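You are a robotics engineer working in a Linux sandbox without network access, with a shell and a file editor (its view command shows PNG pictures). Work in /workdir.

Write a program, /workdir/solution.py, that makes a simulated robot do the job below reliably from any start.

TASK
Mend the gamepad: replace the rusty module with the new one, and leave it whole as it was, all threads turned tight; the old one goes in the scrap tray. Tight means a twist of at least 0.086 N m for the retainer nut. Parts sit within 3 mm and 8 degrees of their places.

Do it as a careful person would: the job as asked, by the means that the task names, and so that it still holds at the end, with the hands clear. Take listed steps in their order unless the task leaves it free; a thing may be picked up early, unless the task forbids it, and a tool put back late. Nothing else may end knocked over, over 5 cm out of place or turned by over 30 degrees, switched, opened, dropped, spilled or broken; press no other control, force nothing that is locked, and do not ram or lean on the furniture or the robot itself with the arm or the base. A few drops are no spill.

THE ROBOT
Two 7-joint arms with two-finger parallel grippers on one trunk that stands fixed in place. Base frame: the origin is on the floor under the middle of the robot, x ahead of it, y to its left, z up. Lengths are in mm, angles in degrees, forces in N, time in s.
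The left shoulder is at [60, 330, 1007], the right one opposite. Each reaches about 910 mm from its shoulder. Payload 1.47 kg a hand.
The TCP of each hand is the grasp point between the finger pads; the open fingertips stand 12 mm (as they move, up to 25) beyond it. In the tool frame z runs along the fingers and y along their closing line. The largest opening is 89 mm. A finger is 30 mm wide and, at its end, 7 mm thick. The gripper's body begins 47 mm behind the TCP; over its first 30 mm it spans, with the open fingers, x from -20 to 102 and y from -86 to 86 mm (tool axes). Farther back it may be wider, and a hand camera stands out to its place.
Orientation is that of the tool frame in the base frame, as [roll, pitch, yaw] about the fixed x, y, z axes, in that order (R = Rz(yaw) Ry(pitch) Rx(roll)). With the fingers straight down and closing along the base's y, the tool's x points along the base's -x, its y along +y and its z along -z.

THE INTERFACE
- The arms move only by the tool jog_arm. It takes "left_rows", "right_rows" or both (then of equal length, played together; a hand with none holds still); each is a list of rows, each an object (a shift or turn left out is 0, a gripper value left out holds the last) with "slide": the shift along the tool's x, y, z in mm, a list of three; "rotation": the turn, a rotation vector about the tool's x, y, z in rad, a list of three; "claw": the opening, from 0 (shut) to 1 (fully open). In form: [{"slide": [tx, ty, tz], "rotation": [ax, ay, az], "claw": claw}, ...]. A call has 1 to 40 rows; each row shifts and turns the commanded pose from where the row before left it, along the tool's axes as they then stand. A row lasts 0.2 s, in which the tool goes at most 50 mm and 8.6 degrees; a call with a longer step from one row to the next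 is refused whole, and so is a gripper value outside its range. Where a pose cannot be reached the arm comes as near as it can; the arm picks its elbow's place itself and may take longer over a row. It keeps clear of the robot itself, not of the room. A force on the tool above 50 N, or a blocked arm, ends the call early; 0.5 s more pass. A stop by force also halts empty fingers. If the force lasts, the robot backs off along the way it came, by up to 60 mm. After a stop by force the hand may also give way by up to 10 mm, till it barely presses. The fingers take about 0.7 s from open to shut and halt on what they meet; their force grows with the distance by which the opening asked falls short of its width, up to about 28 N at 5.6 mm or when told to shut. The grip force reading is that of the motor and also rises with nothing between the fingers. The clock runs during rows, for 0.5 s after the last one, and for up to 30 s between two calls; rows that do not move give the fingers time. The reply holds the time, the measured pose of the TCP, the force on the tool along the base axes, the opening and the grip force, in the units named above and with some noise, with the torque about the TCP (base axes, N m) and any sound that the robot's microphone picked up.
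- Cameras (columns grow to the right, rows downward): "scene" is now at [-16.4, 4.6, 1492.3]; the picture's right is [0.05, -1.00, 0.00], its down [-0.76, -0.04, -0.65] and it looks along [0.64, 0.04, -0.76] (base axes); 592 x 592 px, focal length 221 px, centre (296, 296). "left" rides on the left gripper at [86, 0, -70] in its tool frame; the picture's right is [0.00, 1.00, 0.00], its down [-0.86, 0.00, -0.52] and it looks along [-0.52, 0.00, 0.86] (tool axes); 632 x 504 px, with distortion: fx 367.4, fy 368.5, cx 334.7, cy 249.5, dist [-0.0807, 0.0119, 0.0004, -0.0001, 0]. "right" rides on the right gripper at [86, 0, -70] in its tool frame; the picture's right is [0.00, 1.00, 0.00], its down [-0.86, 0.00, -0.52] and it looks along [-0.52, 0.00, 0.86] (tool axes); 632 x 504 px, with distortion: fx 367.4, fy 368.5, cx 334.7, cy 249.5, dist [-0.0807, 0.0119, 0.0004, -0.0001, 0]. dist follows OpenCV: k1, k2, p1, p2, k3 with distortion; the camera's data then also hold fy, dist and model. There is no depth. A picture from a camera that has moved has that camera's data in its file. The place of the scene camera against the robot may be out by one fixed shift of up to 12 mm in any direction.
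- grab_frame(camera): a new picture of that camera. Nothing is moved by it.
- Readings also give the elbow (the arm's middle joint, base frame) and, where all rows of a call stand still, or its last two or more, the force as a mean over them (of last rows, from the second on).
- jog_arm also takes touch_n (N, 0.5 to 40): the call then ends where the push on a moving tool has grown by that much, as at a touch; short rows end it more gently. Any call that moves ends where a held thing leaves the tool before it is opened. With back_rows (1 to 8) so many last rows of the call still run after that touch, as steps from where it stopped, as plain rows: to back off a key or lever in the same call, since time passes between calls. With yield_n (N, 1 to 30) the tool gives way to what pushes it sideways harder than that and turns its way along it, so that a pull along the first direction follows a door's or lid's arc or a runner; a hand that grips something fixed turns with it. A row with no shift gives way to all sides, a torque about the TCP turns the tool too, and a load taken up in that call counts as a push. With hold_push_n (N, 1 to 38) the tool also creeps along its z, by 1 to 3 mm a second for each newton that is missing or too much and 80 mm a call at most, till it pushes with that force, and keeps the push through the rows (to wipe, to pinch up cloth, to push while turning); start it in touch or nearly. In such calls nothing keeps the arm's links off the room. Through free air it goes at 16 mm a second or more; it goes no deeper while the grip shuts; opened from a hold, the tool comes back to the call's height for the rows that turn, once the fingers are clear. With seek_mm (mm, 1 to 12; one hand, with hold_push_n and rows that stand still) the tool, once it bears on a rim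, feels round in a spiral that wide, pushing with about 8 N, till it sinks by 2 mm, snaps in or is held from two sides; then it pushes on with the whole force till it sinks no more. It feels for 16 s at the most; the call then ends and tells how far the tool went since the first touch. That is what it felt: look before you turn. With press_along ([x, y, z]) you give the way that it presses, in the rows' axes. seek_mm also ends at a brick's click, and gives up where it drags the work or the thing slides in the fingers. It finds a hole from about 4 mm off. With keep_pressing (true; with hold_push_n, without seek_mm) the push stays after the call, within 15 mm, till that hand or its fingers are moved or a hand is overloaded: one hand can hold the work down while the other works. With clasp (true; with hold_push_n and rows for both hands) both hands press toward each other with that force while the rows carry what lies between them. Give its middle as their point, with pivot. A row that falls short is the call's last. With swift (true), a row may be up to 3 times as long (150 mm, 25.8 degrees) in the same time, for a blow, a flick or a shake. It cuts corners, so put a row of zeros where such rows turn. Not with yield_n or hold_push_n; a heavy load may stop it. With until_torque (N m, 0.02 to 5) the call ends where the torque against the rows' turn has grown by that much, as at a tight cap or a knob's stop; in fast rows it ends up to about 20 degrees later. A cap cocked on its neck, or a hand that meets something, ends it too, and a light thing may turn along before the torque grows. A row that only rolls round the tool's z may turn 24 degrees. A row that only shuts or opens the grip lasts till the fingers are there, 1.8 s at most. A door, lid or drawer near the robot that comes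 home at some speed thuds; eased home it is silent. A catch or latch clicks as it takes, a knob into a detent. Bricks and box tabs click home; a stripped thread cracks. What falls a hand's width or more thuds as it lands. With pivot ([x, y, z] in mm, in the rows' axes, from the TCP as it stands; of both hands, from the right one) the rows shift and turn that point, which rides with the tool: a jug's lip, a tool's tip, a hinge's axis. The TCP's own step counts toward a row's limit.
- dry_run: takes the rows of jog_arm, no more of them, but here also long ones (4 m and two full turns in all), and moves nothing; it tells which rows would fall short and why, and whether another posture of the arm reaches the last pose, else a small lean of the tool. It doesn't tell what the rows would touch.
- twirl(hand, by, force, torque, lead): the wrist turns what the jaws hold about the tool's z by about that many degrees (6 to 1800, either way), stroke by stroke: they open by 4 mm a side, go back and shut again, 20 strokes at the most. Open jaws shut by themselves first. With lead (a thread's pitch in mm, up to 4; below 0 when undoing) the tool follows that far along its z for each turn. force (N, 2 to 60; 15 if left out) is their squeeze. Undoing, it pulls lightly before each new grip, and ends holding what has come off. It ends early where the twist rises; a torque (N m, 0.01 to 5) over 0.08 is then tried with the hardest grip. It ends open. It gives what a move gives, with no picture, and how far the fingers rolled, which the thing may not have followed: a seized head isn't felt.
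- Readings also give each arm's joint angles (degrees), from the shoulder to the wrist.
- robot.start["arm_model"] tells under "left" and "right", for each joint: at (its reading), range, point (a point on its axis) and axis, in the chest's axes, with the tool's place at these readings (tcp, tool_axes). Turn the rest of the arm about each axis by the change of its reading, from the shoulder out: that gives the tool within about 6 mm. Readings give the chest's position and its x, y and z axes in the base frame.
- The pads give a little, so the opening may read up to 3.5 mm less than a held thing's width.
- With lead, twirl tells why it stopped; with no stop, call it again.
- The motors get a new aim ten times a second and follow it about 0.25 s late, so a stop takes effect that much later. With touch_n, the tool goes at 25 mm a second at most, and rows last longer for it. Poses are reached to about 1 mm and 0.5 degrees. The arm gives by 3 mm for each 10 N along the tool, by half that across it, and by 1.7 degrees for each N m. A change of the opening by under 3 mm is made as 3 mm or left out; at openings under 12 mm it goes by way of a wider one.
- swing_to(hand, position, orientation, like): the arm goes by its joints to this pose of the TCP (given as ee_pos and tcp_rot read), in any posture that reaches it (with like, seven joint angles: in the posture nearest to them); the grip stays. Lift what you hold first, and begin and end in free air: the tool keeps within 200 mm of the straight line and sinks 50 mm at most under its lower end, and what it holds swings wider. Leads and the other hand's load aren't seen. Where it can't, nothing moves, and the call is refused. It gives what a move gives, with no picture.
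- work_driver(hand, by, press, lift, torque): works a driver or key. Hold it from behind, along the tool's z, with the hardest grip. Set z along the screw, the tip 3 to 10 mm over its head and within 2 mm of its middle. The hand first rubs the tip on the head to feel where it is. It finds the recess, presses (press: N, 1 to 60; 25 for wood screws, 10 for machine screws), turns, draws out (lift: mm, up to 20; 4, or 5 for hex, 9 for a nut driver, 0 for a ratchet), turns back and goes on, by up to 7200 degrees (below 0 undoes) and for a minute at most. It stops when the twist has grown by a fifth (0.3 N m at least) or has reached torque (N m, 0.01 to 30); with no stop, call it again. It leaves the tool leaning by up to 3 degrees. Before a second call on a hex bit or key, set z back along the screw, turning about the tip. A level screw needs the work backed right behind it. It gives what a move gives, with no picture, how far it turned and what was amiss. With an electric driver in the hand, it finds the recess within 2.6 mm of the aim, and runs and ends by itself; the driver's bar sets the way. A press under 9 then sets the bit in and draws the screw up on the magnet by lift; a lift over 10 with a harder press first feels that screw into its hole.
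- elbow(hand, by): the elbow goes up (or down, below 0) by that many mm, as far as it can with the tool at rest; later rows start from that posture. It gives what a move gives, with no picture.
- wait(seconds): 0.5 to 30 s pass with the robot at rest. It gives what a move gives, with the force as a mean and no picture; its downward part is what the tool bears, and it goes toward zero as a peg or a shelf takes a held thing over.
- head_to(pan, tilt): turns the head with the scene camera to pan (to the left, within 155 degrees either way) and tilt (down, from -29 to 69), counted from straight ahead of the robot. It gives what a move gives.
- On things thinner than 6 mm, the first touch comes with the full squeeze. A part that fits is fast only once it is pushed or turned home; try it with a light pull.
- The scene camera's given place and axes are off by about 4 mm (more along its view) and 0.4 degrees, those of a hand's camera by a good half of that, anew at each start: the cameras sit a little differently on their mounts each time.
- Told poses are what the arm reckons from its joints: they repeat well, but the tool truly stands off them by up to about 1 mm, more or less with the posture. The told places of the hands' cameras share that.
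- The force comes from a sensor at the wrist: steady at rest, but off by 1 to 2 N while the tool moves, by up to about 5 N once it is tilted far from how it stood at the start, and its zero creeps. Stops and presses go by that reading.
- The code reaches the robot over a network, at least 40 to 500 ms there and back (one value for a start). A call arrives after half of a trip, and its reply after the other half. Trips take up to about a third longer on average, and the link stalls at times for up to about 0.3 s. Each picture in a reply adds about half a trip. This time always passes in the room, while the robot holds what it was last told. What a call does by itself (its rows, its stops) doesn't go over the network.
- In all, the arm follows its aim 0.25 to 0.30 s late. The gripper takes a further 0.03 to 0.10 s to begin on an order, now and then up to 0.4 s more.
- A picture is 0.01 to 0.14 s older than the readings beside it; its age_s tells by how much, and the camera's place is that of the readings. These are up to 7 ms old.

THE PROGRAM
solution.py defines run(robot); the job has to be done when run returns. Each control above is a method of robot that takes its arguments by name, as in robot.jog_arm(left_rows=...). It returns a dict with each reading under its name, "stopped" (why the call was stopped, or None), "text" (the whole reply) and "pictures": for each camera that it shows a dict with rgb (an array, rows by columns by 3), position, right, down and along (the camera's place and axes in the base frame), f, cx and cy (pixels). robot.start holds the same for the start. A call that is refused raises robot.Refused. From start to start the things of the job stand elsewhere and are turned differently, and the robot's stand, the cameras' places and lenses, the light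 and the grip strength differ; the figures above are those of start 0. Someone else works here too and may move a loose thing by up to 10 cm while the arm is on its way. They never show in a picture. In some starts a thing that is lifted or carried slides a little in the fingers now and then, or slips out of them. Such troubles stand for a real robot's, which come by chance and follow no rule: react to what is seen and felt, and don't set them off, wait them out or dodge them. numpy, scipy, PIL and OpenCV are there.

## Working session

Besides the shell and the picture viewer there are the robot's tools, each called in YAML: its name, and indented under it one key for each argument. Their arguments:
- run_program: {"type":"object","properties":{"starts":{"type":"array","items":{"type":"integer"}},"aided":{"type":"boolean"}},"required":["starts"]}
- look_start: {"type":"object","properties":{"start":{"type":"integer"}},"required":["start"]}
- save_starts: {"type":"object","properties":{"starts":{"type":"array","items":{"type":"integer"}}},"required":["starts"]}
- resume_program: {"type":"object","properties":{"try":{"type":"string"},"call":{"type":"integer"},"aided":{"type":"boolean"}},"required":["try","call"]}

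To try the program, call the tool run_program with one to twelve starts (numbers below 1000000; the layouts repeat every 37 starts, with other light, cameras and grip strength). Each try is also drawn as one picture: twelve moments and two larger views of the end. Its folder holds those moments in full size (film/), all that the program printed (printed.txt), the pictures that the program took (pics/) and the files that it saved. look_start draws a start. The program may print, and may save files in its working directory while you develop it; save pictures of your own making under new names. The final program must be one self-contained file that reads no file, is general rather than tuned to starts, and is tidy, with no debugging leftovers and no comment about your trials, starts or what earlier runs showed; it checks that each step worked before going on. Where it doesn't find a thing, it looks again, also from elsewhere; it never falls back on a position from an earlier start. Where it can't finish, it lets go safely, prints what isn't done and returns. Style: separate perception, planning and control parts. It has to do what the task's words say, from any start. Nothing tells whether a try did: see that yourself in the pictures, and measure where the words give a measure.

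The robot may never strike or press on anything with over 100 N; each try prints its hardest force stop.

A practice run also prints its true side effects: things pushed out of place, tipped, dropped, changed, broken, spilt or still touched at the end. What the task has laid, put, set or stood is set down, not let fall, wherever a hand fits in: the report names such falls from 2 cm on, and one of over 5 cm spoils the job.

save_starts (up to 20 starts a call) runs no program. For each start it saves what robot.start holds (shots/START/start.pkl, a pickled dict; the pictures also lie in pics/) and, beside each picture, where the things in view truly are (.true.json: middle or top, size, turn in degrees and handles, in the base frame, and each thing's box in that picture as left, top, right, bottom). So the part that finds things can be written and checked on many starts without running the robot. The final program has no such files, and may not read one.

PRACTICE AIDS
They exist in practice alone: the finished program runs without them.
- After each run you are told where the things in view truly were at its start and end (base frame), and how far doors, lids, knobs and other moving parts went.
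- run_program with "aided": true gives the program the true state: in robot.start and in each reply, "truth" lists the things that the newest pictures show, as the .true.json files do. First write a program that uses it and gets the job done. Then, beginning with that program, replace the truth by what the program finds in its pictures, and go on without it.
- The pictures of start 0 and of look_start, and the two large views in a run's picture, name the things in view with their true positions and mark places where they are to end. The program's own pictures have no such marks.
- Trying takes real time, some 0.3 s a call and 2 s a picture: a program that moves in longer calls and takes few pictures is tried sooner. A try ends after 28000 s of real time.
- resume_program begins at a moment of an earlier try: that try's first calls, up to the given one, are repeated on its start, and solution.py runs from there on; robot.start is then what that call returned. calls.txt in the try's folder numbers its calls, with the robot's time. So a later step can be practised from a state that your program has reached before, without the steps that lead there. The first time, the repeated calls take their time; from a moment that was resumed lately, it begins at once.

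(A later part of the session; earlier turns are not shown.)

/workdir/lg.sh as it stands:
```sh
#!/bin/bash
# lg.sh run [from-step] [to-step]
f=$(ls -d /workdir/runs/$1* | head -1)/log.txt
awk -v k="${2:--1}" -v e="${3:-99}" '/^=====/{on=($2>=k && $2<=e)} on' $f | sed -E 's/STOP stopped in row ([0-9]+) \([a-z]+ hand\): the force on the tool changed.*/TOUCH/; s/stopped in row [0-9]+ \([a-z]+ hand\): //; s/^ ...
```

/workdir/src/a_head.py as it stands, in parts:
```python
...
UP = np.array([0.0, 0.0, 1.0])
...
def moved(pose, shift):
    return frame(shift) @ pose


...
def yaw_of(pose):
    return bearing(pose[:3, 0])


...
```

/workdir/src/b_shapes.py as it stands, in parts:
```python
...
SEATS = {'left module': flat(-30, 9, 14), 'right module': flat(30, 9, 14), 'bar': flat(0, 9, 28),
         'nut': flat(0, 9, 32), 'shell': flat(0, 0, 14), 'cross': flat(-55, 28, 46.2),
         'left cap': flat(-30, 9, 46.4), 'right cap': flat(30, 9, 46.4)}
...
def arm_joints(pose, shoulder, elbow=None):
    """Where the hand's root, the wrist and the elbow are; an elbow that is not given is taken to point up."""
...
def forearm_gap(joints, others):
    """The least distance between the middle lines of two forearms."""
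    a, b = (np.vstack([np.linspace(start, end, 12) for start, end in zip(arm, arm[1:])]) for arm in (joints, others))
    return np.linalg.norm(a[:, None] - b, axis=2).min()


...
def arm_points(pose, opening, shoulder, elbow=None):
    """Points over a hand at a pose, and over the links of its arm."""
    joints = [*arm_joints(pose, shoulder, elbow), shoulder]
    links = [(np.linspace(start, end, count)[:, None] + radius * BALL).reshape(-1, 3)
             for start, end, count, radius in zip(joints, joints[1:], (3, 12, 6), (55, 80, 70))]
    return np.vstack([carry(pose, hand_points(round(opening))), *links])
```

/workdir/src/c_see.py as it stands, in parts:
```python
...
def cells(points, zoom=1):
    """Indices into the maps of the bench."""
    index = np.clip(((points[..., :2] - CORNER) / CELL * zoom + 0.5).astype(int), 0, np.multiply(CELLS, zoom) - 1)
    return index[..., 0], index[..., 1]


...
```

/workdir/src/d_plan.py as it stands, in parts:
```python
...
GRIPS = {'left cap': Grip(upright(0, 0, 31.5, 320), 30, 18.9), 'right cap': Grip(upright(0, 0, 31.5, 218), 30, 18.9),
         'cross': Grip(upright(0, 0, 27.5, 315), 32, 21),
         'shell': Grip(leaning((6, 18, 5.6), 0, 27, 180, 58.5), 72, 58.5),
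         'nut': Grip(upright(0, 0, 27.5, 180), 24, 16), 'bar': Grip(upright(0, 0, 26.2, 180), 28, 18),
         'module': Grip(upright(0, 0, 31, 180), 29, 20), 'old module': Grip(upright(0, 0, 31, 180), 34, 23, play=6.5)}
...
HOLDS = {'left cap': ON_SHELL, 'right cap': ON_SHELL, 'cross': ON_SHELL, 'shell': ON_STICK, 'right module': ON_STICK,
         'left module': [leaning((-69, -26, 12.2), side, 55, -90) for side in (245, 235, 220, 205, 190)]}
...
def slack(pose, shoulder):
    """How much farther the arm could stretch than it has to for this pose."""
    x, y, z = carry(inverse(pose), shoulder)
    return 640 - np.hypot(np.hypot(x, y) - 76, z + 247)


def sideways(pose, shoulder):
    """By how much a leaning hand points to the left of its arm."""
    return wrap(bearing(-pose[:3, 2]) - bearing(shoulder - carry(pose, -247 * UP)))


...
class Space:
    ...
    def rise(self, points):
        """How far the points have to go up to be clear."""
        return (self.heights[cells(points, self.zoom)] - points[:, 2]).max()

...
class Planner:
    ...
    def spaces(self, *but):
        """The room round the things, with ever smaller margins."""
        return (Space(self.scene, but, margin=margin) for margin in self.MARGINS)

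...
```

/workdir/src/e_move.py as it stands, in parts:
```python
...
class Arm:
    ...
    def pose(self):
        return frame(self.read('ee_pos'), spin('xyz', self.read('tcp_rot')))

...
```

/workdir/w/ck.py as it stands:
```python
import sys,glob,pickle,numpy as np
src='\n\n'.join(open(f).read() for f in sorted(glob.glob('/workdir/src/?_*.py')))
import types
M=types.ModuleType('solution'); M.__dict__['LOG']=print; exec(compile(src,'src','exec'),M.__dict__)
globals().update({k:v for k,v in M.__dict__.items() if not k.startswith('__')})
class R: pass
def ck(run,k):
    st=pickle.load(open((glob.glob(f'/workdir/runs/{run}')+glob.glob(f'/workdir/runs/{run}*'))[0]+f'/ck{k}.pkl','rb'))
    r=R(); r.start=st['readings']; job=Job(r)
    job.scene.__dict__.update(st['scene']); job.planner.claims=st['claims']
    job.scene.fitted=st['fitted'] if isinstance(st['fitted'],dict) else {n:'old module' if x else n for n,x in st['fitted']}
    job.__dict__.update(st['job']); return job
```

run_program:
  starts: [16,26,34,4,1,22,35,31]
  aided: true

```text
start 16: the program ran to its end; ended at 1074 s after 526 calls; force stops 0; side effects: none; picture: runs/051_start16/film.png
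truly, at the start (base frame, mm): gamepad body middle [541.0, -127.0, 766.0], turned -59.0 degrees; module middle [734.0, -53.0, 750.0], turned 81.0 degrees; top shell middle [541.0, -127.0, 770.0], turned -59.0 degrees; direction cross middle [537.0, -66.0, 791.0], turned -59.0 degrees; thumb cap middle [533.0, -97.0, 795.0], turned -59.0 degrees; thumb cap middle [565.0, -148.0, 795.0], turned -59.0 degrees; scrap tray top [379.0, -163.0, 744.0], turned 9.0 degrees; leaflet middle [425.0, 104.0, 873.0], turned 0.0 degrees; scrap tray middle [379.0, -163.0, 751.0], turned 9.0 degrees; pulley sheave middle [395.0, 285.0, 749.0], turned 180.0 degrees; pulley sheave middle [490.0, 285.0, 749.0], turned 180.0 degrees; flanged bearing middle [433.0, 370.0, 748.0], turned 180.0 degrees; flanged bearing middle [495.0, 370.0, 748.0], turned 180.0 degrees
truly, at the end (base frame, mm): gamepad body middle [542.0, -128.0, 766.0], turned -59.0 degrees; module middle [534.0, -97.0, 774.0], turned 122.0 degrees; top shell middle [542.0, -128.0, 770.0], turned -59.0 degrees; direction cross middle [537.0, -66.0, 791.0], turned -59.0 degrees; thumb cap middle [534.0, -97.0, 795.0], turned -62.0 degrees; thumb cap middle [565.0, -149.0, 795.0], turned -59.0 degrees; rusty module middle [380.0, -168.0, 764.0], turned 100.0 degrees; scrap tray top [379.0, -163.0, 744.0], turned 9.0 degrees; knurled nut middle [490.0, 445.0, 747.0], turned -180.0 degrees; cover plate middle [670.0, 440.0, 754.0], turned 180.0 degrees; flanged bearing middle [495.0, 370.0, 748.0], turned 180.0 degrees; cover rest middle [670.0, 440.0, 746.0], turned 180.0 degrees; knurled nut middle [420.0, 445.0, 747.0], turned -180.0 degrees; flanged bearing middle [433.0, 370.0, 748.0], turned 180.0 degrees; pulley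 sheave middle [490.0, 285.0, 749.0], turned 180.0 degrees; pulley wall plate middle [670.0, 305.0, 776.0], turned 180.0 degrees
done to step 20

start 26: the program ran to its end; ended at 498 s after 224 calls; force stops 0; side effects: none; picture: runs/051_start26/film.png
truly, at the start (base frame, mm): gamepad body middle [693.0, 12.0, 766.0], turned 7.0 degrees; module middle [554.0, 15.0, 750.0], turned -136.0 degrees; top shell middle [693.0, 12.0, 770.0], turned 7.0 degrees; direction cross middle [634.0, 33.0, 791.0], turned 7.0 degrees; thumb cap middle [662.0, 17.0, 795.0], turned 7.0 degrees; thumb cap middle [721.0, 24.0, 795.0], turned 7.0 degrees; scrap tray top [432.0, -22.0, 744.0], turned -9.0 degrees; leaflet middle [575.0, 254.0, 873.0], turned 0.0 degrees; scrap tray middle [432.0, -22.0, 751.0], turned -9.0 degrees; pulley sheave middle [545.0, 435.0, 749.0], turned 180.0 degrees; flanged bearing middle [583.0, 520.0, 748.0], turned 180.0 degrees; flanged bearing middle [645.0, 520.0, 748.0], turned 180.0 degrees
truly, at the end (base frame, mm): gamepad body middle [525.0, -4.0, 766.0], turned -63.0 degrees; retainer bar middle [652.0, -59.0, 742.0], turned -82.0 degrees; module middle [572.0, -109.0, 760.0], turned -111.0 degrees; module middle [547.0, -27.0, 774.0], turned -63.0 degrees; retainer nut middle [589.0, 60.0, 745.0], turned -168.0 degrees; top shell middle [700.0, 44.0, 756.0], turned 171.0 degrees; direction cross middle [605.0, -11.0, 745.0], turned -109.0 degrees; thumb cap middle [700.0, -99.0, 748.0], turned -70.0 degrees; thumb cap middle [628.0, -123.0, 748.0], turned -69.0 degrees; rusty module middle [519.0, 26.0, 774.0], turned -63.0 degrees; scrap tray top [432.0, -22.0, 744.0], turned -9.0 degrees; scrap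 tray middle [432.0, -22.0, 751.0], turned -9.0 degrees; leaflet middle [575.0, 254.0, 873.0], turned 0.0 degrees; pulley sheave middle [545.0, 435.0, 749.0], turned 180.0 degrees; flanged bearing middle [583.0, 520.0, 748.0], turned 180.0 degrees; flanged bearing middle [645.0, 520.0, 748.0], turned 180.0 degrees
Mishap: the left hand cannot get at the pad.
Mishap: the left hand cannot get at the pad.
Mishap: the left hand cannot get at the pad.
Mishap: the left hand cannot get at the pad.
Mishap: the left hand cannot get at the pad.
Mishap: the left hand cannot get at the pad.
FAILED step 11 scrap the rusty module Trouble('it went wrong again and again')

start 34: the program ran to its end; ended at 1059 s after 530 calls; force stops 0; side effects: none; picture: runs/051_start34/film.png
truly, at the start (base frame, mm): gamepad body middle [545.0, -138.0, 766.0], turned 2.0 degrees; module middle [709.0, -53.0, 750.0], turned -76.0 degrees; top shell middle [545.0, -138.0, 770.0], turned 2.0 degrees; direction cross middle [489.0, -112.0, 791.0], turned 2.0 degrees; thumb cap middle [515.0, -130.0, 795.0], turned 2.0 degrees; thumb cap middle [575.0, -128.0, 795.0], turned 2.0 degrees; scrap tray top [333.0, -101.0, 744.0], turned -29.0 degrees; leaflet middle [425.0, 104.0, 873.0], turned 0.0 degrees; pulley sheave middle [490.0, 285.0, 749.0], turned 180.0 degrees; scrap tray middle [333.0, -101.0, 751.0], turned -29.0 degrees; pulley sheave middle [395.0, 285.0, 749.0], turned 180.0 degrees; flanged bearing middle [433.0, 370.0, 748.0], turned 180.0 degrees; flanged bearing middle [495.0, 370.0, 748.0], turned 180.0 degrees; pulley wall plate middle [670.0, 305.0, 776.0], turned 180.0 degrees; leaflet middle [860.0, 106.0, 873.0], turned 180.0 degrees; knurled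 nut middle [490.0, 445.0, 747.0], turned -180.0 degrees
truly, at the end (base frame, mm): gamepad body middle [545.0, -138.0, 766.0], turned 2.0 degrees; module middle [515.0, -130.0, 774.0], turned -88.0 degrees; top shell middle [545.0, -138.0, 770.0], turned 2.0 degrees; direction cross middle [489.0, -112.0, 791.0], turned 0.0 degrees; thumb cap middle [515.0, -130.0, 795.0], turned 3.0 degrees; thumb cap middle [575.0, -128.0, 795.0], turned 16.0 degrees; rusty module middle [331.0, -104.0, 764.0], turned 61.0 degrees; scrap tray top [334.0, -100.0, 744.0], turned -29.0 degrees; knurled nut middle [490.0, 445.0, 747.0], turned -180.0 degrees; cover plate middle [670.0, 440.0, 754.0], turned 180.0 degrees; flanged bearing middle [495.0, 370.0, 748.0], turned 180.0 degrees; cover rest middle [670.0, 440.0, 746.0], turned 180.0 degrees; knurled nut middle [420.0, 445.0, 747.0], turned -180.0 degrees; flanged bearing middle [433.0, 370.0, 748.0], turned 180.0 degrees; pulley sheave middle [490.0, 285.0, 749.0], turned 180.0 degrees; pulley wall plate middle [670.0, 305.0, 776.0], turned 180.0 degrees
Mishap: the nut is not where it was.
done to step 20

start 4: the program ran to its end; ended at 989 s after 512 calls; force stops 0; side effects: none; picture: runs/051_start4/film.png
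truly, at the start (base frame, mm): gamepad body middle [699.0, -158.0, 766.0], turned -127.0 degrees; module middle [653.0, -87.0, 750.0], turned -131.0 degrees; top shell middle [699.0, -158.0, 770.0], turned -127.0 degrees; direction cross middle [754.0, -130.0, 791.0], turned -127.0 degrees; thumb cap middle [724.0, -139.0, 795.0], turned -127.0 degrees; thumb cap middle [688.0, -187.0, 795.0], turned -127.0 degrees; scrap tray top [570.0, -2.0, 744.0], turned 176.0 degrees; scrap tray middle [570.0, -2.0, 751.0], turned 176.0 degrees; leaflet middle [763.0, 162.0, 873.0], turned -45.0 degrees
truly, at the end (base frame, mm): gamepad body middle [699.0, -157.0, 766.0], turned -127.0 degrees; module middle [724.0, -138.0, 774.0], turned -36.0 degrees; top shell middle [699.0, -157.0, 770.0], turned -127.0 degrees; thumb cap middle [688.0, -186.0, 795.0], turned 83.0 degrees; rusty module middle [571.0, -1.0, 764.0], turned -94.0 degrees; scrap tray top [570.0, -1.0, 744.0], turned 176.0 degrees
done to step 20

start 1: the program ran to its end; ended at 779 s after 334 calls; force stops 0; side effects: none; picture: runs/051_start1/film.png
truly, at the start (base frame, mm): gamepad body middle [626.0, -64.0, 766.0], turned -7.0 degrees; module middle [780.0, -112.0, 750.0], turned 16.0 degrees; top shell middle [626.0, -64.0, 770.0], turned -7.0 degrees; direction cross middle [574.0, -29.0, 791.0], turned -7.0 degrees; thumb cap middle [597.0, -51.0, 795.0], turned -7.0 degrees; thumb cap middle [657.0, -58.0, 795.0], turned -7.0 degrees; scrap tray top [566.0, 147.0, 744.0], turned -62.0 degrees; scrap tray middle [566.0, 147.0, 751.0], turned -62.0 degrees
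truly, at the end (base frame, mm): gamepad body middle [586.0, -13.0, 766.0], turned -77.0 degrees; retainer bar middle [517.0, -12.0, 742.0], turned -57.0 degrees; module middle [452.0, 51.0, 760.0], turned -124.0 degrees; module middle [602.0, -40.0, 774.0], turned -77.0 degrees; retainer nut middle [676.0, -60.0, 745.0], turned -170.0 degrees; top shell middle [724.0, -68.0, 756.0], turned -101.0 degrees; direction cross middle [709.0, -196.0, 745.0], turned -81.0 degrees; thumb cap middle [628.0, -133.0, 748.0], turned -62.0 degrees; thumb cap middle [660.0, -172.0, 748.0], turned -78.0 degrees; rusty module middle [589.0, 18.0, 774.0], turned -77.0 degrees; scrap tray top [566.0, 147.0, 744.0], turned -62.0 degrees; scrap tray middle [566.0, 147.0, 751.0], turned -62.0 degrees; leaflet middle [798.0, 197.0, 873.0], turned -45.0 degrees
Mishap: the left hand did not find the pad.
Mishap: the left hand did not find the pad.
Mishap: the left hand did not find the pad.
Mishap: the left hand did not find the pad.
Mishap: the left hand did not find the pad.
Mishap: the left hand did not find the pad.
FAILED step 11 scrap the rusty module Trouble('it went wrong again and again')

start 22: the program ran to its end; ended at 1155 s after 596 calls; force stops 0; side effects: none; picture: runs/051_start22/film.png
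truly, at the start (base frame, mm): gamepad body middle [694.0, -86.0, 766.0], turned -51.0 degrees; module middle [618.0, 78.0, 750.0], turned 120.0 degrees; top shell middle [694.0, -86.0, 770.0], turned -51.0 degrees; direction cross middle [680.0, -25.0, 791.0], turned -51.0 degrees; thumb cap middle [682.0, -57.0, 795.0], turned -51.0 degrees; thumb cap middle [720.0, -103.0, 795.0], turned -51.0 degrees; scrap tray top [496.0, 54.0, 744.0], turned -163.0 degrees; scrap tray middle [496.0, 54.0, 751.0], turned -163.0 degrees; leaflet middle [727.0, 197.0, 873.0], turned -45.0 degrees
truly, at the end (base frame, mm): gamepad body middle [694.0, -85.0, 766.0], turned -50.0 degrees; module middle [682.0, -56.0, 774.0], turned -140.0 degrees; top shell middle [694.0, -85.0, 770.0], turned -50.0 degrees; direction cross middle [681.0, -25.0, 791.0], turned -50.0 degrees; thumb cap middle [682.0, -56.0, 795.0], turned -52.0 degrees; thumb cap middle [721.0, -102.0, 795.0], turned -149.0 degrees; rusty module middle [497.0, 50.0, 764.0], turned 107.0 degrees; scrap tray top [496.0, 54.0, 744.0], turned -163.0 degrees; leaflet middle [727.0, 197.0, 873.0], turned -45.0 degrees
Mishap: no grip suits the right cap.
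done to step 20

start 35: the program ran to its end; ended at 657 s after 291 calls; force stops 0; side effects: none; picture: runs/051_start35/film.png
truly, at the start (base frame, mm): gamepad body middle [706.0, -159.0, 766.0], turned -76.0 degrees; module middle [874.0, -193.0, 750.0], turned 12.0 degrees; top shell middle [706.0, -159.0, 770.0], turned -76.0 degrees; direction cross middle [720.0, -99.0, 791.0], turned -76.0 degrees; thumb cap middle [708.0, -128.0, 795.0], turned -76.0 degrees; thumb cap middle [722.0, -186.0, 795.0], turned -76.0 degrees; scrap tray top [606.0, 112.0, 744.0], turned -71.0 degrees; scrap tray middle [606.0, 112.0, 751.0], turned -71.0 degrees; leaflet middle [833.0, 162.0, 873.0], turned -45.0 degrees
truly, at the end (base frame, mm): 
Mishap: the load slipped out of the fingers.
Mishap: the left hand cannot get at the pad.
Mishap: the left hand cannot get at the pad.
Mishap: the left hand cannot get at the pad.
Mishap: the left hand cannot get at the pad.
Mishap: the left hand cannot get at the pad.
Mishap: the left hand cannot get at the pad.
FAILED step 11 scrap the rusty module Trouble('it went wrong again and again')

start 31: the program ran to its end; ended at 528 s after 276 calls; force stops 0; side effects: none; picture: runs/051_start31/film.png
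truly, at the start (base frame, mm): gamepad body middle [648.0, -168.0, 766.0], turned 8.0 degrees; module middle [841.0, -353.0, 750.0], turned 21.0 degrees; top shell middle [648.0, -168.0, 770.0], turned 8.0 degrees; direction cross middle [590.0, -148.0, 791.0], turned 8.0 degrees; thumb cap middle [617.0, -164.0, 795.0], turned 8.0 degrees; thumb cap middle [676.0, -156.0, 795.0], turned 8.0 degrees; scrap tray top [510.0, -4.0, 744.0], turned -74.0 degrees; scrap tray middle [510.0, -4.0, 751.0], turned -74.0 degrees; leaflet middle [763.0, 91.0, 873.0], turned -45.0 degrees
truly, at the end (base frame, mm): gamepad body middle [644.0, -156.0, 766.0], turned -100.0 degrees; retainer bar middle [572.0, -147.0, 742.0], turned -100.0 degrees; module middle [628.0, -269.0, 760.0], turned -90.0 degrees; module middle [647.0, -187.0, 774.0], turned -100.0 degrees; retainer nut middle [523.0, -100.0, 745.0], turned -118.0 degrees; top shell middle [749.0, -236.0, 756.0], turned -125.0 degrees; direction cross middle [740.0, -388.0, 745.0], turned -145.0 degrees; thumb cap middle [668.0, -324.0, 748.0], turned -106.0 degrees; thumb cap middle [708.0, -346.0, 748.0], turned -105.0 degrees; rusty module middle [658.0, -128.0, 774.0], turned -100.0 degrees; scrap tray top [510.0, -4.0, 744.0], turned -74.0 degrees; scrap tray middle [510.0, -4.0, 751.0], turned -74.0 degrees; leaflet middle [763.0, 91.0, 873.0], turned -45.0 degrees; leaflet middle [1072.0, -214.0, 873.0], turned 135.0 degrees
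Mishap: the views of the pad do not agree.
Mishap: the left hand cannot get at the pad.
Mishap: the left hand cannot get at the pad.
Mishap: the left hand cannot get at the pad.
Mishap: the left hand cannot get at the pad.
Mishap: the left hand cannot get at the pad.
Mishap: the left hand cannot get at the pad.
FAILED step 11 scrap the rusty module Trouble('it went wrong again and again')
```

```bash
cd /workdir/w && cat > g6.py <<'EOF'
from ck import *
np.set_printoptions(precision=1,suppress=True)
for run in sys.argv[1:]:
    job=ck(run,11); S=job.scene; Pl=job.planner; pad=S.pose('pad'); sh=Pl.shoulders['left']; print(run,pad[:3,3],yaw_of(pad),'planned',job.pad_place[:3,3],yaw_of(job.pad_place))
    sps=list(Pl.spaces('pad'))
    for h in HOLDS['left module']:
        p=pad@h; pts=arm_points(p,0,sh); r=sps[-1].heights[cells(pts)]-pts[:,2]
        print('  slack',round(min(slack(p,sh),slack(moved(p,70*UP),sh))),'side',round(sideways(p,sh)),'rise',[round(s.rise(pts)) for s in sps],pts[r.argmax()],'gap',round(forearm_gap(arm_joints(pad@SEATS['left module']@GRIPS['module'].pose,Pl.shoulders['right']),arm_joints(p,sh))))
EOF
python3 g6.py 051_start26 051_start35 051_start31 051_start1; cd ..; W=200 ./lg.sh 051_start1 11 11 | head -14 | sed -E 's/Mz.* w [0-9.]+//'
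```

```text
051_start26 [525.5  -5.  739.2] -62.34771429972715 planned [524.   -4.  739.2] -69.06455901047798
  slack 336 side 60 rise [19, 17, 15] [390.5  27.3 749.4] gap 213
  slack 353 side 46 rise [19, 12, 10] [386.7  24.6 754.7] gap 219
  slack 359 side 22 rise [17, -14, -14] [400.8  86.7 749.4] gap 220
  slack 356 side -4 rise [47, 39, 21] [340.3 200.  843.1] gap 220
  slack 359 side -30 rise [128, 128, 125] [355.  267.3 877.5] gap 232
051_start35 [614.7 -62.4 739.5] -96.24626012401912 planned [612.  -60.  739.5] -97.66005593243295
  slack 245 side -1 rise [-12, -14, -14] [534.1  62.  749.7] gap 210
  slack 246 side -16 rise [3, -9, -14] [532.8  59.  749.7] gap 219
  slack 239 side -38 rise [19, 17, 10] [572.3  89.9 755. ] gap 246
  slack 213 side -58 rise [19, 17, 15] [566.3  84.  749.7] gap 265
  slack 172 side -75 rise [19, 17, 15] [578.1  88.7 749.7] gap 269
051_start31 [ 643.7 -157.1  740.8] -100.15316273558773 planned [ 644.  -156.   740.8] -104.63976172592294
  slack 171 side 1 rise [19, 17, 15] [561.9 -41.8 751. ] gap 209
  slack 171 side -13 rise [19, 17, 15] [564.2 -36.6 751. ] gap 219
  slack 163 side -34 rise [14, 12, 10] [564.2 -29.7 756.3] gap 252
  slack 140 side -54 rise [22, 16, 5] [602.1 197.6 902.1] gap 272
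  slack 100 side -71 rise [112, 106, 105] [676.1 195.3 902.1] gap 281
051_start1 [585.5 -12.9 739.4] -77.50619948480815 planned [588.  -12.  739.4] -80.82512794604926
  slack 304 side 28 rise [37, 29, 7] [463.6  53.6 749.6] gap 220
  slack 304 side 12 rise [32, 30, 2] [459.3  52.  754.9] gap 216
  slack 304 side -12 rise [-14, -14, -14] [489.1 108.3 749.6] gap 219
  slack 302 side -36 rise [3, -9, -14] [506.4 120.7 749.6] gap 239
  slack 280 side -56 rise [19, 17, 15] [526.3 128.3 749.6] gap 254
===== 11 scrap the rusty module call 231
232 go>order R [501.4 -620.1 982.4] F [-0.9 0.5 0.3]   q [-4 12 -33 101 7 68 -38] el 1284
233 swing>order L [589.7 190.7 1165.4] F [-2.4 0.9 -1.4]   q [-5 5 -6 109 83 87 157] el 1295
234 go>order L [457.6 25.9 848.5] F [-1.3 0.3 -0.3]   q [8 10 19 138 101 38 129] el 1287
235 go>order L [535.4 61.8 789.4] F [-0.3 0.4 -0.3]   q [10 23 14 129 136 29 108] el 1256
236 go>order R [586.6 17.7 833.5] F [0.2 0.1 -0.2]   q [43 40 -14 83 10 58 105] el 1198
    see pad [585.7 -12.8 739.4] -77.5 share 0.85 [0.2 0.1 0. ]
238 go>order L [535.6 62.4 778.5] F [-0.3 -0.1 -0.1]   
239 lower>order L [535.1 62.7 775.6] F [-0.8 0.5 0.3]  TOUCH
MISHAP the left hand did not find the pad
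241 grip>order R [586.5 18.8 833.7] F [-0.4 0.0 -0.3]   
242 shift>order R [586.0 18.6 864.5] F [-0.2 0.2 0.1]   
243 go>order R [500.0 -620.4 980.0] F [-0.5 0.0 0.3]   q [-3 12 -33 102 7 68 -38] el 1284
244 go>order L [455.5 24.4 835.1] F [-1.4 0.3 -0.5]   q [7 12 20 138 102 37 126] el 1283
```

```bash
cd /workdir && wc -l src/*.py && cat src/d_plan.py
```

```text
    86 src/a_head.py
   261 src/b_shapes.py
   531 src/c_see.py
   416 src/d_plan.py
   405 src/e_move.py
   350 src/f_job.py
  2049 total
# ======================================================================================
# Planning
# ======================================================================================

WIDEST, HOVER = 89.0, 50.0
DOWN = np.diag([-1.0, 1.0, -1.0])
CAMERA = frame((86, 0, -70), spin('y', -31.2) @ spin('z', 90))

# A way to take a thing: the hand's pose in the thing's axes, its opening before, the width it then reads,
# how the thing can be set down with it, what speaks against it, and by how much the width may be off.
Grip = namedtuple('Grip', 'pose opening width rest cost play', defaults=(np.eye(4), 0.0, 3.5))


def hand_axes(side, tilt=0.0, roll=0.0):
    """Axes of a hand whose wrist leans to the bearing `side`; without roll its camera is there too."""
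    return spin('z', side + 180) @ spin('y', -tilt) @ DOWN @ spin('z', roll)


def upright(x, y, z, look):
    """A hand that points straight down, with its camera looking towards the bearing `look`."""
    return frame((x, y, z), hand_axes(look + 180))


def leaning(point, side, tilt, roll=0.0, opening=0.0):
    """A leaning hand whose fingertips are lowest at the point."""
    axes = hand_axes(side, tilt, roll)
    corners = np.c_[box(15.5, opening / 2 + 6.5), np.full(4, fingertip(opening))] @ axes.T
    return frame(point - corners[corners[:, 2] < corners[:, 2].min() + 0.3].mean(0), axes)


GRIPS = {'left cap': Grip(upright(0, 0, 31.5, 320), 30, 18.9), 'right cap': Grip(upright(0, 0, 31.5, 218), 30, 18.9),
         'cross': Grip(upright(0, 0, 27.5, 315), 32, 21),
         'shell': Grip(leaning((6, 18, 5.6), 0, 27, 180, 58.5), 72, 58.5),
         'nut': Grip(upright(0, 0, 27.5, 180), 24, 16), 'bar': Grip(upright(0, 0, 26.2, 180), 28, 18),
         'module': Grip(upright(0, 0, 31, 180), 29, 20), 'old module': Grip(upright(0, 0, 31, 180), 34, 23, play=6.5)}

# Ways for the left hand to bear on the pad, clear of the right hand that pulls a part.
ON_SHELL = [leaning((0, -6, 46), side, 63, -90) for side in (267, 262, 272)]
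ON_STICK = [frame((-30, 9, 54), hand_axes(side, 75, 180)) @ frame((15.5, 0, -17)) for side in (225, 215, 205, 195, 235)]
HOLDS = {'left cap': ON_SHELL, 'right cap': ON_SHELL, 'cross': ON_SHELL, 'shell': ON_STICK, 'right module': ON_STICK,
         'left module': [leaning((-69, -26, 12.2), side, 55, -90) for side in (245, 235, 220, 205, 190)]}


def grip_for(name):
    return GRIPS.get(name) or GRIPS[name.split()[-1]]


def thumb_for(seat):
    """The shut hand on top of a part, to press it home."""
    if seat == 'shell':
        return Grip(upright(0, 9, 32 + fingertip(0), 180), 0, 0)
    top = KINDS[kind(seat)][0].corners[:, 2].max()
    return Grip(frame((top + fingertip(0)) * UP, grip_for(seat).pose[:3, :3]), 0, 0)


def stances():
    """Every (pose in the pad's axes, opening) that the right hand takes up to work on the pad."""
    return ([(SEATS[seat] @ grip_for(seat).pose, grip_for(seat).opening) for seat in SEATS]
            + [(SEATS['nut'] @ upright(0, 0, 28, look), 24) for look in (240, 300, 360)])


def wrist_roll(pose, shoulder):
    """Roll of the hand from 0 to 360; the wrist's stop lies where the camera faces the shoulder."""
    return -bearing(carry(inverse(pose), shoulder)) % 360


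def slack(pose, shoulder):
    """How much farther the arm could stretch than it has to for this pose."""
    x, y, z = carry(inverse(pose), shoulder)
    return 640 - np.hypot(np.hypot(x, y) - 76, z + 247)


def sideways(pose, shoulder):
    """By how much a leaning hand points to the left of its arm."""
    return wrap(bearing(-pose[:3, 2]) - bearing(shoulder - carry(pose, -247 * UP)))


def wrist_is_free(pose, shoulder, side):
    """Whether the wrist keeps off its stops; a flat hand in line with its arm would force the elbow down."""
    if side == 'right':
        return abs(wrist_roll(pose, shoulder) - 180) < 150
    return not -18 < sideways(pose, shoulder) < 28


def glide(start, goal, roll, stride):
    """Poses along a straight line, with about that much roll on the way; also the exact roll."""
    turn = start[:3, :3].T @ goal[:3, :3]
    axis = np.cross(UP, turn[:, 2])
    tilt = np.arctan2(length(axis), turn[2, 2])
    swing = axis / (length(axis) + 1e-12) * tilt
    twist = roll + wrap(yaw_of(Rotation.from_rotvec(-swing).as_matrix() @ turn) - roll)
    shift = goal[:3, 3] - start[:3, 3]
    count = int(np.ceil(max(length(shift) / stride, np.hypot(np.degrees(tilt), twist) / 8.4, 1)))
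    shares = np.arange(1, count + 1) / count
    return [frame(start[:3, 3] + share * shift,
                  start[:3, :3] @ Rotation.from_rotvec(share * swing).as_matrix() @ spin('z', share * twist))
            for share in shares], twist


def path(start, goals, stride, shoulder, joint=None):
    """Poses through the goals, a row apart; given the last joint's angle, they roll the way that it allows."""
    poses = [start]
    for goal in goals:
        ahead = 0.0
        if joint is not None:
            roll = joint + 175 + wrap(wrist_roll(poses[-1], shoulder) - joint - 175)
            ahead = wrist_roll(goal, shoulder) - roll
            if abs(joint + wrap(ahead)) < 165:
                ahead = wrap(ahead)
        legs, twist = glide(poses[-1], goal, ahead, stride)
        poses += legs + legs[-1:]
        joint = None if joint is None else joint + twist
    return poses


class Space:
    """The heights that a hand and its load have to clear."""

    def __init__(self, scene, but=(), cloud=np.empty((0, 3)), margin=10, floor=-4):
        self.margin, self.zoom = margin, 4 if 0 < margin < CELL else 1
        leaflets = np.kron(grown(scene.heights, 12), np.ones((self.zoom,) * 2, np.float32)) - 4
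        heights = np.full_like(leaflets, floor)
        solids = [carry(pose, np.vstack(solid[:2])) for shape, pose in scene.things(*but) for solid in shape.solids]
        for points in sorted(solids, key=lambda points: points[:, 2].max()):
            outline = cv2.convexHull(np.c_[cells(points, self.zoom)[::-1]].astype(np.int32))
            cv2.fillConvexPoly(heights, outline, max(floor, points[:, 2].max() - scene.top + 1 + margin / 2))
        np.maximum.at(heights, cells(cloud, self.zoom), cloud[:, 2] - scene.top + 11)
        self.heights = scene.top + grown(np.maximum(heights, leaflets), margin * self.zoom)

    def rise(self, points):
        """How far the points have to go up to be clear."""
        return (self.heights[cells(points, self.zoom)] - points[:, 2]).max()

    def clears(self, points):
        return self.rise(points) < 0.1

    def route(self, start, goal, shoulder, between, cloud):
        """Stations up, across and down, as low and as straight as is clear and within reach.

        `between` gives the poses along a list of stations, and `cloud` the points that move with a pose."""
        least = min(5.0, slack(start, shoulder), slack(goal, shoulder)) - 2

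        def lifted(pose, height):
            poses = (moved(pose, rise * UP) for rise in np.arange(height - pose[2, 3], 0, -15))
            return next((high for high in poses if slack(high, shoulder) > least), pose)

        for extra, inwards in sorted(product(range(0, 420, 15), (0, 70, 140, 210)), key=sum):
            ends = [lifted(pose, min(start[2, 3], goal[2, 3]) + extra) for pose in (start, goal)]
            inner = [moved(pose, inwards * heading(bearing(shoulder - pose[:3, 3]))) for pose in ends if inwards]
            way = [ends[0], *inner, ends[1]]
            if all(least < slack(pose, shoulder) < 440 and self.clears(cloud(pose)) for pose in between(way)):
                return [pose for pose in way if pose is not start and pose is not goal] + [goal]
        return None


class Planner:
    """Chooses grips and places, and keeps free the room that later steps need."""

    MARGINS = (13, 9, 5)

    def __init__(self, scene, shoulders):
        self.scene, self.shoulders, self.claims = scene, shoulders, {}
        self.to_pull = set(HOLDS)

    def suits(self, pose, opening, space, side='right', spare=15):
        """Whether a hand can stand at the pose and come down to it."""
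        shoulder = self.shoulders[side]
        return (spare < min(slack(pose, shoulder), slack(moved(pose, 70 * UP), shoulder)) < 380
                and wrist_is_free(pose, shoulder, side) and space.clears(arm_points(pose, opening, shoulder)))

    def spaces(self, *but):
        """The room round the things, with ever smaller margins."""
        return (Space(self.scene, but, margin=margin) for margin in self.MARGINS)

    def arms_keep_apart(self, right, left, margin):
        joints = arm_joints(right, self.shoulders['right']), arm_joints(left, self.shoulders['left'])
        return forearm_gap(*joints) > 155 + 3 * margin

    def hold(self, seat, pad, spaces, spare=8):
        """The first way of holding the pad at this pose that suits, or None."""
        return next((hold for space in spaces for hold in HOLDS[seat]
                     if self.suits(pad @ hold, 0, space, 'left', spare)
                     and self.arms_keep_apart(pad @ SEATS[seat] @ grip_for(seat).pose, pad @ hold, space.margin)), None)

    def gateway(self, pose):
        """The left hand above a pose and turned well aside; by way of it the wrist bends without flipping over."""
        shoulder, root, space = self.shoulders['left'], carry(pose, -247 * UP), Space(self.scene, margin=18, floor=50)
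        aside = sideways(pose, shoulder)
        turned = flat(*root, np.sign(aside) * max(0, 60 - abs(aside))) @ moved(pose, -root)
        poses = [moved(turned, rise * UP) for rise in range(60, 300, 20)]
        return next((high for high in poses if space.clears(arm_points(high, 0, shoulder))), poses[-1])

    def perch(self, pose):
        """The left hand nearly level and high over its rest, turned to the same side of its arm as at this pose."""
        shoulder, root = self.shoulders['left'], np.array([540.0, 430.0, 1200.0])
        roll = yaw_of(hand_axes(bearing(-pose[:3, 2]), 180 - tilt_of(pose)).T @ pose[:3, :3])
        side = bearing(shoulder - root) + np.copysign(90, sideways(pose, shoulder))
        return frame(root, hand_axes(side, 82, roll)) @ frame(247 * UP)

    def pad_grips(self, *poses, but=()):
        """The grips on the pad that suit at all these poses of it."""
        space = Space(self.scene, ['pad', *but], margin=3)
        return [grip for grip in standing_grips('pad', 14.0 if 'shell' in self.scene.fitted else -3.0)
                if all(self.suits(pose @ grip.pose, grip.opening, space, spare=5) for pose in poses)]

    def workable(self, pad, space, spare=8):
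        return (all(self.suits(pad @ pose, opening, space, 'right', spare) for pose, opening in stances())
                and all(self.hold(seat, pad, [space], spare) is not None for seat in self.to_pull))

    def places(self, name, rests, margin, price, claims=(), but=()):
        """Poses for a thing on free bench, cheapest first; `rests` lists (cost, pose over the origin)."""
        scene, shape = self.scene, self.scene.shape(name)
        inland = CELL * ndimage.distance_transform_edt(scene.extent)
        free = scene.bare & (inland > 14) & (Space(scene, [name, *but], margin=0).heights < scene.top - 3)
        height = carry(rests[0][1], shape.corners)[:, 2].max()
        for cloud in claims:
            free[cells(cloud[cloud[:, 2] < scene.top + height + 15])] = False
        room = CELL * ndimage.distance_transform_edt(free)
        spots = np.argwhere(room[::2, ::2] > margin) * 2 * CELL + CORNER
        found = []
        for cost, rest in rests:
            outline = carry(rest, shape.points[::1 + len(shape.points) // 150])[:, :2]
            fitting = spots[room[cells(spots[:, None] + outline)].min(1) > margin]
            risks = 3 * np.maximum(0, 60 - inland[cells(fitting[:, None] + outline)].min(1))
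            found += [(cost + risk + price(spot), spot, rest) for spot, risk in zip(fitting, risks)]
        return (moved(rest, (*spot, scene.top)) for _, spot, rest in sorted(found, key=lambda place: place[0]))

    def work_pose(self, *but):
        """A place and turn of the pad where both hands can get at it, with its front to the robot."""
        now = self.scene.pose('pad')
        facing = wrap(bearing(-now[:2, 3]) - 270)
        rests = [(3 * abs(turn), flat(0, 0, 0, facing + turn)) for turn in range(-20, 61, 5)]

        def price(spot):
            return 0.3 * length(spot - now[:2, 3]) + abs(length(spot - self.shoulders['right'][:2]) - 560)

        for margin, space in zip(self.MARGINS, self.spaces('pad', *but)):
            for pose in self.places('pad', rests, margin + 5, price, but=but):
                if self.workable(pose, space, 8 + margin) and self.pad_grips(now, pose, but=but):
                    return pose
        raise Trouble('there is no room to work on the pad')

    def claim_work(self, pad):
        """Keep the room free that the pad at this pose, and the hands on it, will still need."""
        spaces = list(self.spaces('pad', 'new module'))
        holds = [self.hold(seat, pad, spaces) for seat in self.to_pull]
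        hands = stances() + [(hold, 0) for hold in holds if hold is not None]
        self.claims['pad'] = np.vstack([carry(pad, BODY.points)]
                                       + [carry(pad @ pose, hand_points(opening)) for pose, opening in hands])

    def reserve(self, pad):
        """Before the pad goes to this pose, keep room for the work on it and for its two big parts."""
        later = Planner(copy(self.scene), self.shoulders)
        later.scene.loose = {'pad': pad, 'tray': self.scene.pose('tray')}
        for name, seats in (('bar', {'left module', 'right module'}), ('shell', set(HOLDS) - {'left cap', 'right cap', 'cross'})):
            later.to_pull = seats
            later.claim_work(pad)
            later.claim(name, later.parking(name, grip_for(name)))
        self.claims = later.claims
        self.claim_work(pad)

    def viewpoints(self, point):
        """Poses from which the hand's camera sees a point from all round, leaning as little as may be."""
        side, space = bearing(self.shoulders['right'] - point), Space(self.scene, margin=18)
        for roll, distance in ((70, 120), (125, 210), (180, 120), (235, 120), (290, 210)):
            poses = (frame(point, hand_axes(side, tilt, roll)) @ frame(-distance * UP) for tilt in range(0, 50, 8))
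            yield from islice((pose for pose in poses if self.suits(pose, WIDEST, space)), 1)

    def bare_spot(self):
        """A pose for the shut hand with its fingertips on free bench."""
        touch = Grip(upright(0, 0, fingertip(0), 180), 0, 0)
        return self.parking('nut', touch) @ touch.pose

    def claim(self, name, pose):
        """Keep a part's place free, and the room for the hand that will come back for it."""
        grip = grip_for(name)
        self.claims[name] = np.vstack([carry(pose @ grip.pose, hand_points(grip.opening)),
                                       carry(pose, KINDS[kind(name)][0].points)])

    def parking(self, name, grip, holder=None):
        """A free place near the pad where this grip can set the thing down, and where it can be taken again."""
        pad, shoulder = self.scene.pose('pad')[:2, 3], self.shoulders['right'][:2]
        rest, next_grips = grip.rest, grips_after(name, grip.rest)
        yaw = bearing(self.scene.pose(name)[:3, :3] @ rest[0, :3])
        rests = [(0.5 * abs(turn), flat(0, 0, 0, yaw + turn) @ rest) for turn in range(-180, 180, 20)]
        cloud = np.empty((0, 3)) if holder is None else arm_points(holder, 0, self.shoulders['left'])
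        claims = [points for owner, points in self.claims.items() if owner != name] + [cloud * (1, 1, 0)]

        def price(spot):
            return length(spot - pad) + abs(length(spot - shoulder) - (740 if name == 'shell' else 540))

        for margin in self.MARGINS:
            space = Space(self.scene, [name], np.vstack([cloud + 22 * heading(turn) for turn in (0, 120, 240)]), margin)
            for pose in self.places(name, rests, margin + 5, price, claims):
                if ((holder is None or self.arms_keep_apart(pose @ grip.pose, holder, margin + 2))
                        and all(any(self.suits(pose @ one.pose, one.opening, space, spare=15 + margin) for one in grips)
                                for grips in ([grip], next_grips))):
                    return pose
        raise Trouble(f'there is no room to set the {name} down')

    def choose(self, name, grips, hand):
        """The grip that suits with most room, least lean and least roll from where the hand is."""
        pose, shoulder = self.scene.pose(name), self.shoulders['right']

        def cost(option):
            grip, space = option
            roll = abs(wrist_roll(pose @ grip.pose, shoulder) - wrist_roll(hand, shoulder))
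            return grip.cost - tilt_of(pose @ grip.pose) + 0.1 * roll - 8 * space.margin

        spaces = [*self.spaces(name), Space(self.scene, [name], margin=2)]
        for grip, space in sorted(product(grips, spaces), key=cost):
            if self.suits(pose @ grip.pose, grip.opening, space, spare=-6 if space is spaces[-1] else 3 + space.margin):
                return grip
        raise Trouble(f'no grip suits the {name}')

    def rescue_grips(self, name):
        if name == 'shell':
            return standing_grips(name)
        pose, space = self.scene.pose(name), Space(self.scene, [name], margin=2, floor=0.6)
        return any_grips(name, pose, space.rise) + far_grips(name, pose, self.shoulders['right'])

    def is_ready(self, name):
        """Whether a part stands on the bench, in nothing's way and where a usual grip suits."""
        scene, space, under = self.scene, Space(self.scene, [name], margin=5), np.zeros(CELLS)
        points = carry(scene.pose(name), scene.shape(name).points)
        under[cells(points)] = points[:, 2].max() + 10
        under = grown(under, 4)
        return (scene.stands(name)
                and all((cloud[:, 2] > under[cells(cloud)]).all() for owner, cloud in self.claims.items() if owner != name)
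                and any(self.suits(scene.pose(name) @ grip.pose, grip.opening, space) for grip in standing_grips(name)))

    def drop_point(self, grip):
        """A pose for the old module on the floor of the tray, leaning no more than the reach asks for."""
        tray, shoulder = self.scene.pose('tray'), self.shoulders['right']
        space = Space(self.scene, ['tray', 'old module'])
        for tilt in (0, 8, 16, 24):
            for x, turn in ((x, turn) for x in (0, -14, 14) for turn in (90, 270, 0, 180)):
                lean = Rotation.from_rotvec(np.radians(tilt) * heading(bearing(shoulder - tray[:3, 3]) + 90))
                pose = tray @ flat(x, 0, 4 + tilt / 4, turn)
                pose[:3, :3] = lean.as_matrix() @ pose[:3, :3]
                if self.suits(pose @ grip.pose, grip.opening, space):
                    return pose
        raise Trouble('the tray is out of reach')


def standing_grips(name, height=0.0):
    """Grips on a thing that stands on the bench, the usual one first."""
    usual = grip_for('shell' if name == 'pad' else name)
    if name in ('pad', 'shell'):
        poses = [usual.pose, leaning((-6, 18, 5.6), 180, 27, 180, 58.5), upright(0, 18, 36, 0), upright(0, 18, 36, 180)]
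    else:
        poses = [turn @ usual.pose for turn in turns(name)]
    return [usual._replace(pose=moved(pose, height * UP), cost=50 * (pose is not poses[0])) for pose in poses]


def hand_reach(pose, opening, slope):
    """Points over the hand, sunk the more the farther back they are, so that only the fingertips may come close."""
    points = hand_points(round(opening))
    return carry(pose, points) + slope * (points[:, 2:] - fingertip(opening)) * UP


def righted(shape, hand, opening, now):
    """The rest in which a hand can set a part down, and what speaks against it.

    That is upright, else tilted so little that it sinks onto its foot, else on its side, else as it lies now."""
    axis = unit(np.cross(UP, hand[:3, 2]) + 1e-9)
    safe = np.degrees(np.arctan2(*np.ptp(shape.corners, axis=0)[1:])) - 8
    for tilt in [0] + [tilt for tilt in (25, 50, 90) if not safe < tilt < 90 and tilt < tilt_of(now) - 20]:
        rest = resting(shape, Rotation.from_rotvec(np.radians(tilt) * axis).as_matrix())
        fall = max(0.0, -hand_reach(rest @ hand, opening, 0.2)[:, 2].min())
        if fall < 8:
            return moved(rest, fall * UP), 1.5 * tilt + 3 * fall + 50 * abs((rest @ hand)[2, 1])
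    return resting(shape, now[:3, :3]), 1.5 * tilt_of(now) + 30


def any_grips(name, pose, rise):
    """Grips across the faces of a part in any attitude; `rise` tells how far points have to go up to be clear."""
    shape = KINDS[kind(name)][0]
    points, lines = carry(pose, shape.points), shape.planes[:shape.firsts[1], :3] @ pose[:3, :3].T
    middle = np.r_[points.mean(0)[:2], max(points[:, 2].min(), points[:, 2].mean() - 12)]

    def grip_at(line, pitch, offset):
        down, width = unit(line[2] * line - UP), np.ptp(points @ line)
        axes, tip = np.c_[np.cross(line, down), line, down] @ spin('y', pitch), fingertip(width)
        hand = frame(middle + offset * np.cross(line, down) - axes @ (-15.5 * np.sign(axes[2, 0]) * bool(pitch), 0, tip), axes)
        hand = moved(hand, line * (np.mean([(points @ line).min(), (points @ line).max()]) - hand[:3, 3] @ line))
        hand = moved(hand, max(0, *(rise(hand_reach(hand, opening, 0.11)) for opening in (width, width + 10))) * UP)
        x, y, z = carry(inverse(hand), points).T
        depth = np.minimum(tip - z, 15.5 - np.abs(x))
        hold = min(depth[side * y > width / 2 - 2.5].max(initial=0) for side in (1, -1))
        if hold < 3 or width > 60:
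            return None
        rest, cost = righted(shape, inverse(pose) @ hand, width + 10, pose)
        return Grip(inverse(pose) @ hand, width + 10, width, rest, cost + width + 0.5 * abs(offset) - 4 * min(hold, 9))

    offsets = np.arange(-2 * round(shape.radius / 2), shape.radius, 2)
    fans = ([grip_at(line, pitch, offset) for offset in offsets]
            for line in lines[np.abs(lines[:, 2]) < 0.72] for pitch in (0, 20, -20, 35, -35, 55, 62))
    return [min(filter(None, fan), key=lambda grip: grip.cost) for fan in fans if any(fan)]


def far_grips(name, pose, shoulder):
    """Grips with the whole arm in line, for a part at the end of its reach; it turns in the fingers as they shut."""
    shape = KINDS[kind(name)][0]
    points = carry(pose, shape.points)
    foot, side = np.r_[points.mean(0)[:2], points[:, 2].min() + 1.5], bearing(shoulder - points.mean(0))
    return [Grip(inverse(pose) @ leaning(foot + short * heading(side), side, tilt, 180, 20), 62, 25,
                 resting(shape, pose[:3, :3]), 400 + 10 * short, 22) for tilt in (55, 62) for short in (0, 4, 8)]


def grips_after(name, rest):
    """The grips by which a part will be taken again once it has been set down in this rest."""
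    if tilt_of(rest) < 60:
        return [grip._replace(pose=inverse(rest) @ grip.pose) for grip in standing_grips(name)]
    grips = any_grips(name, rest, lambda points: 0.6 - points[:, 2].min())
    return [grip for grip in grips if grip.cost < min(other.cost for other in grips) + 30]
```

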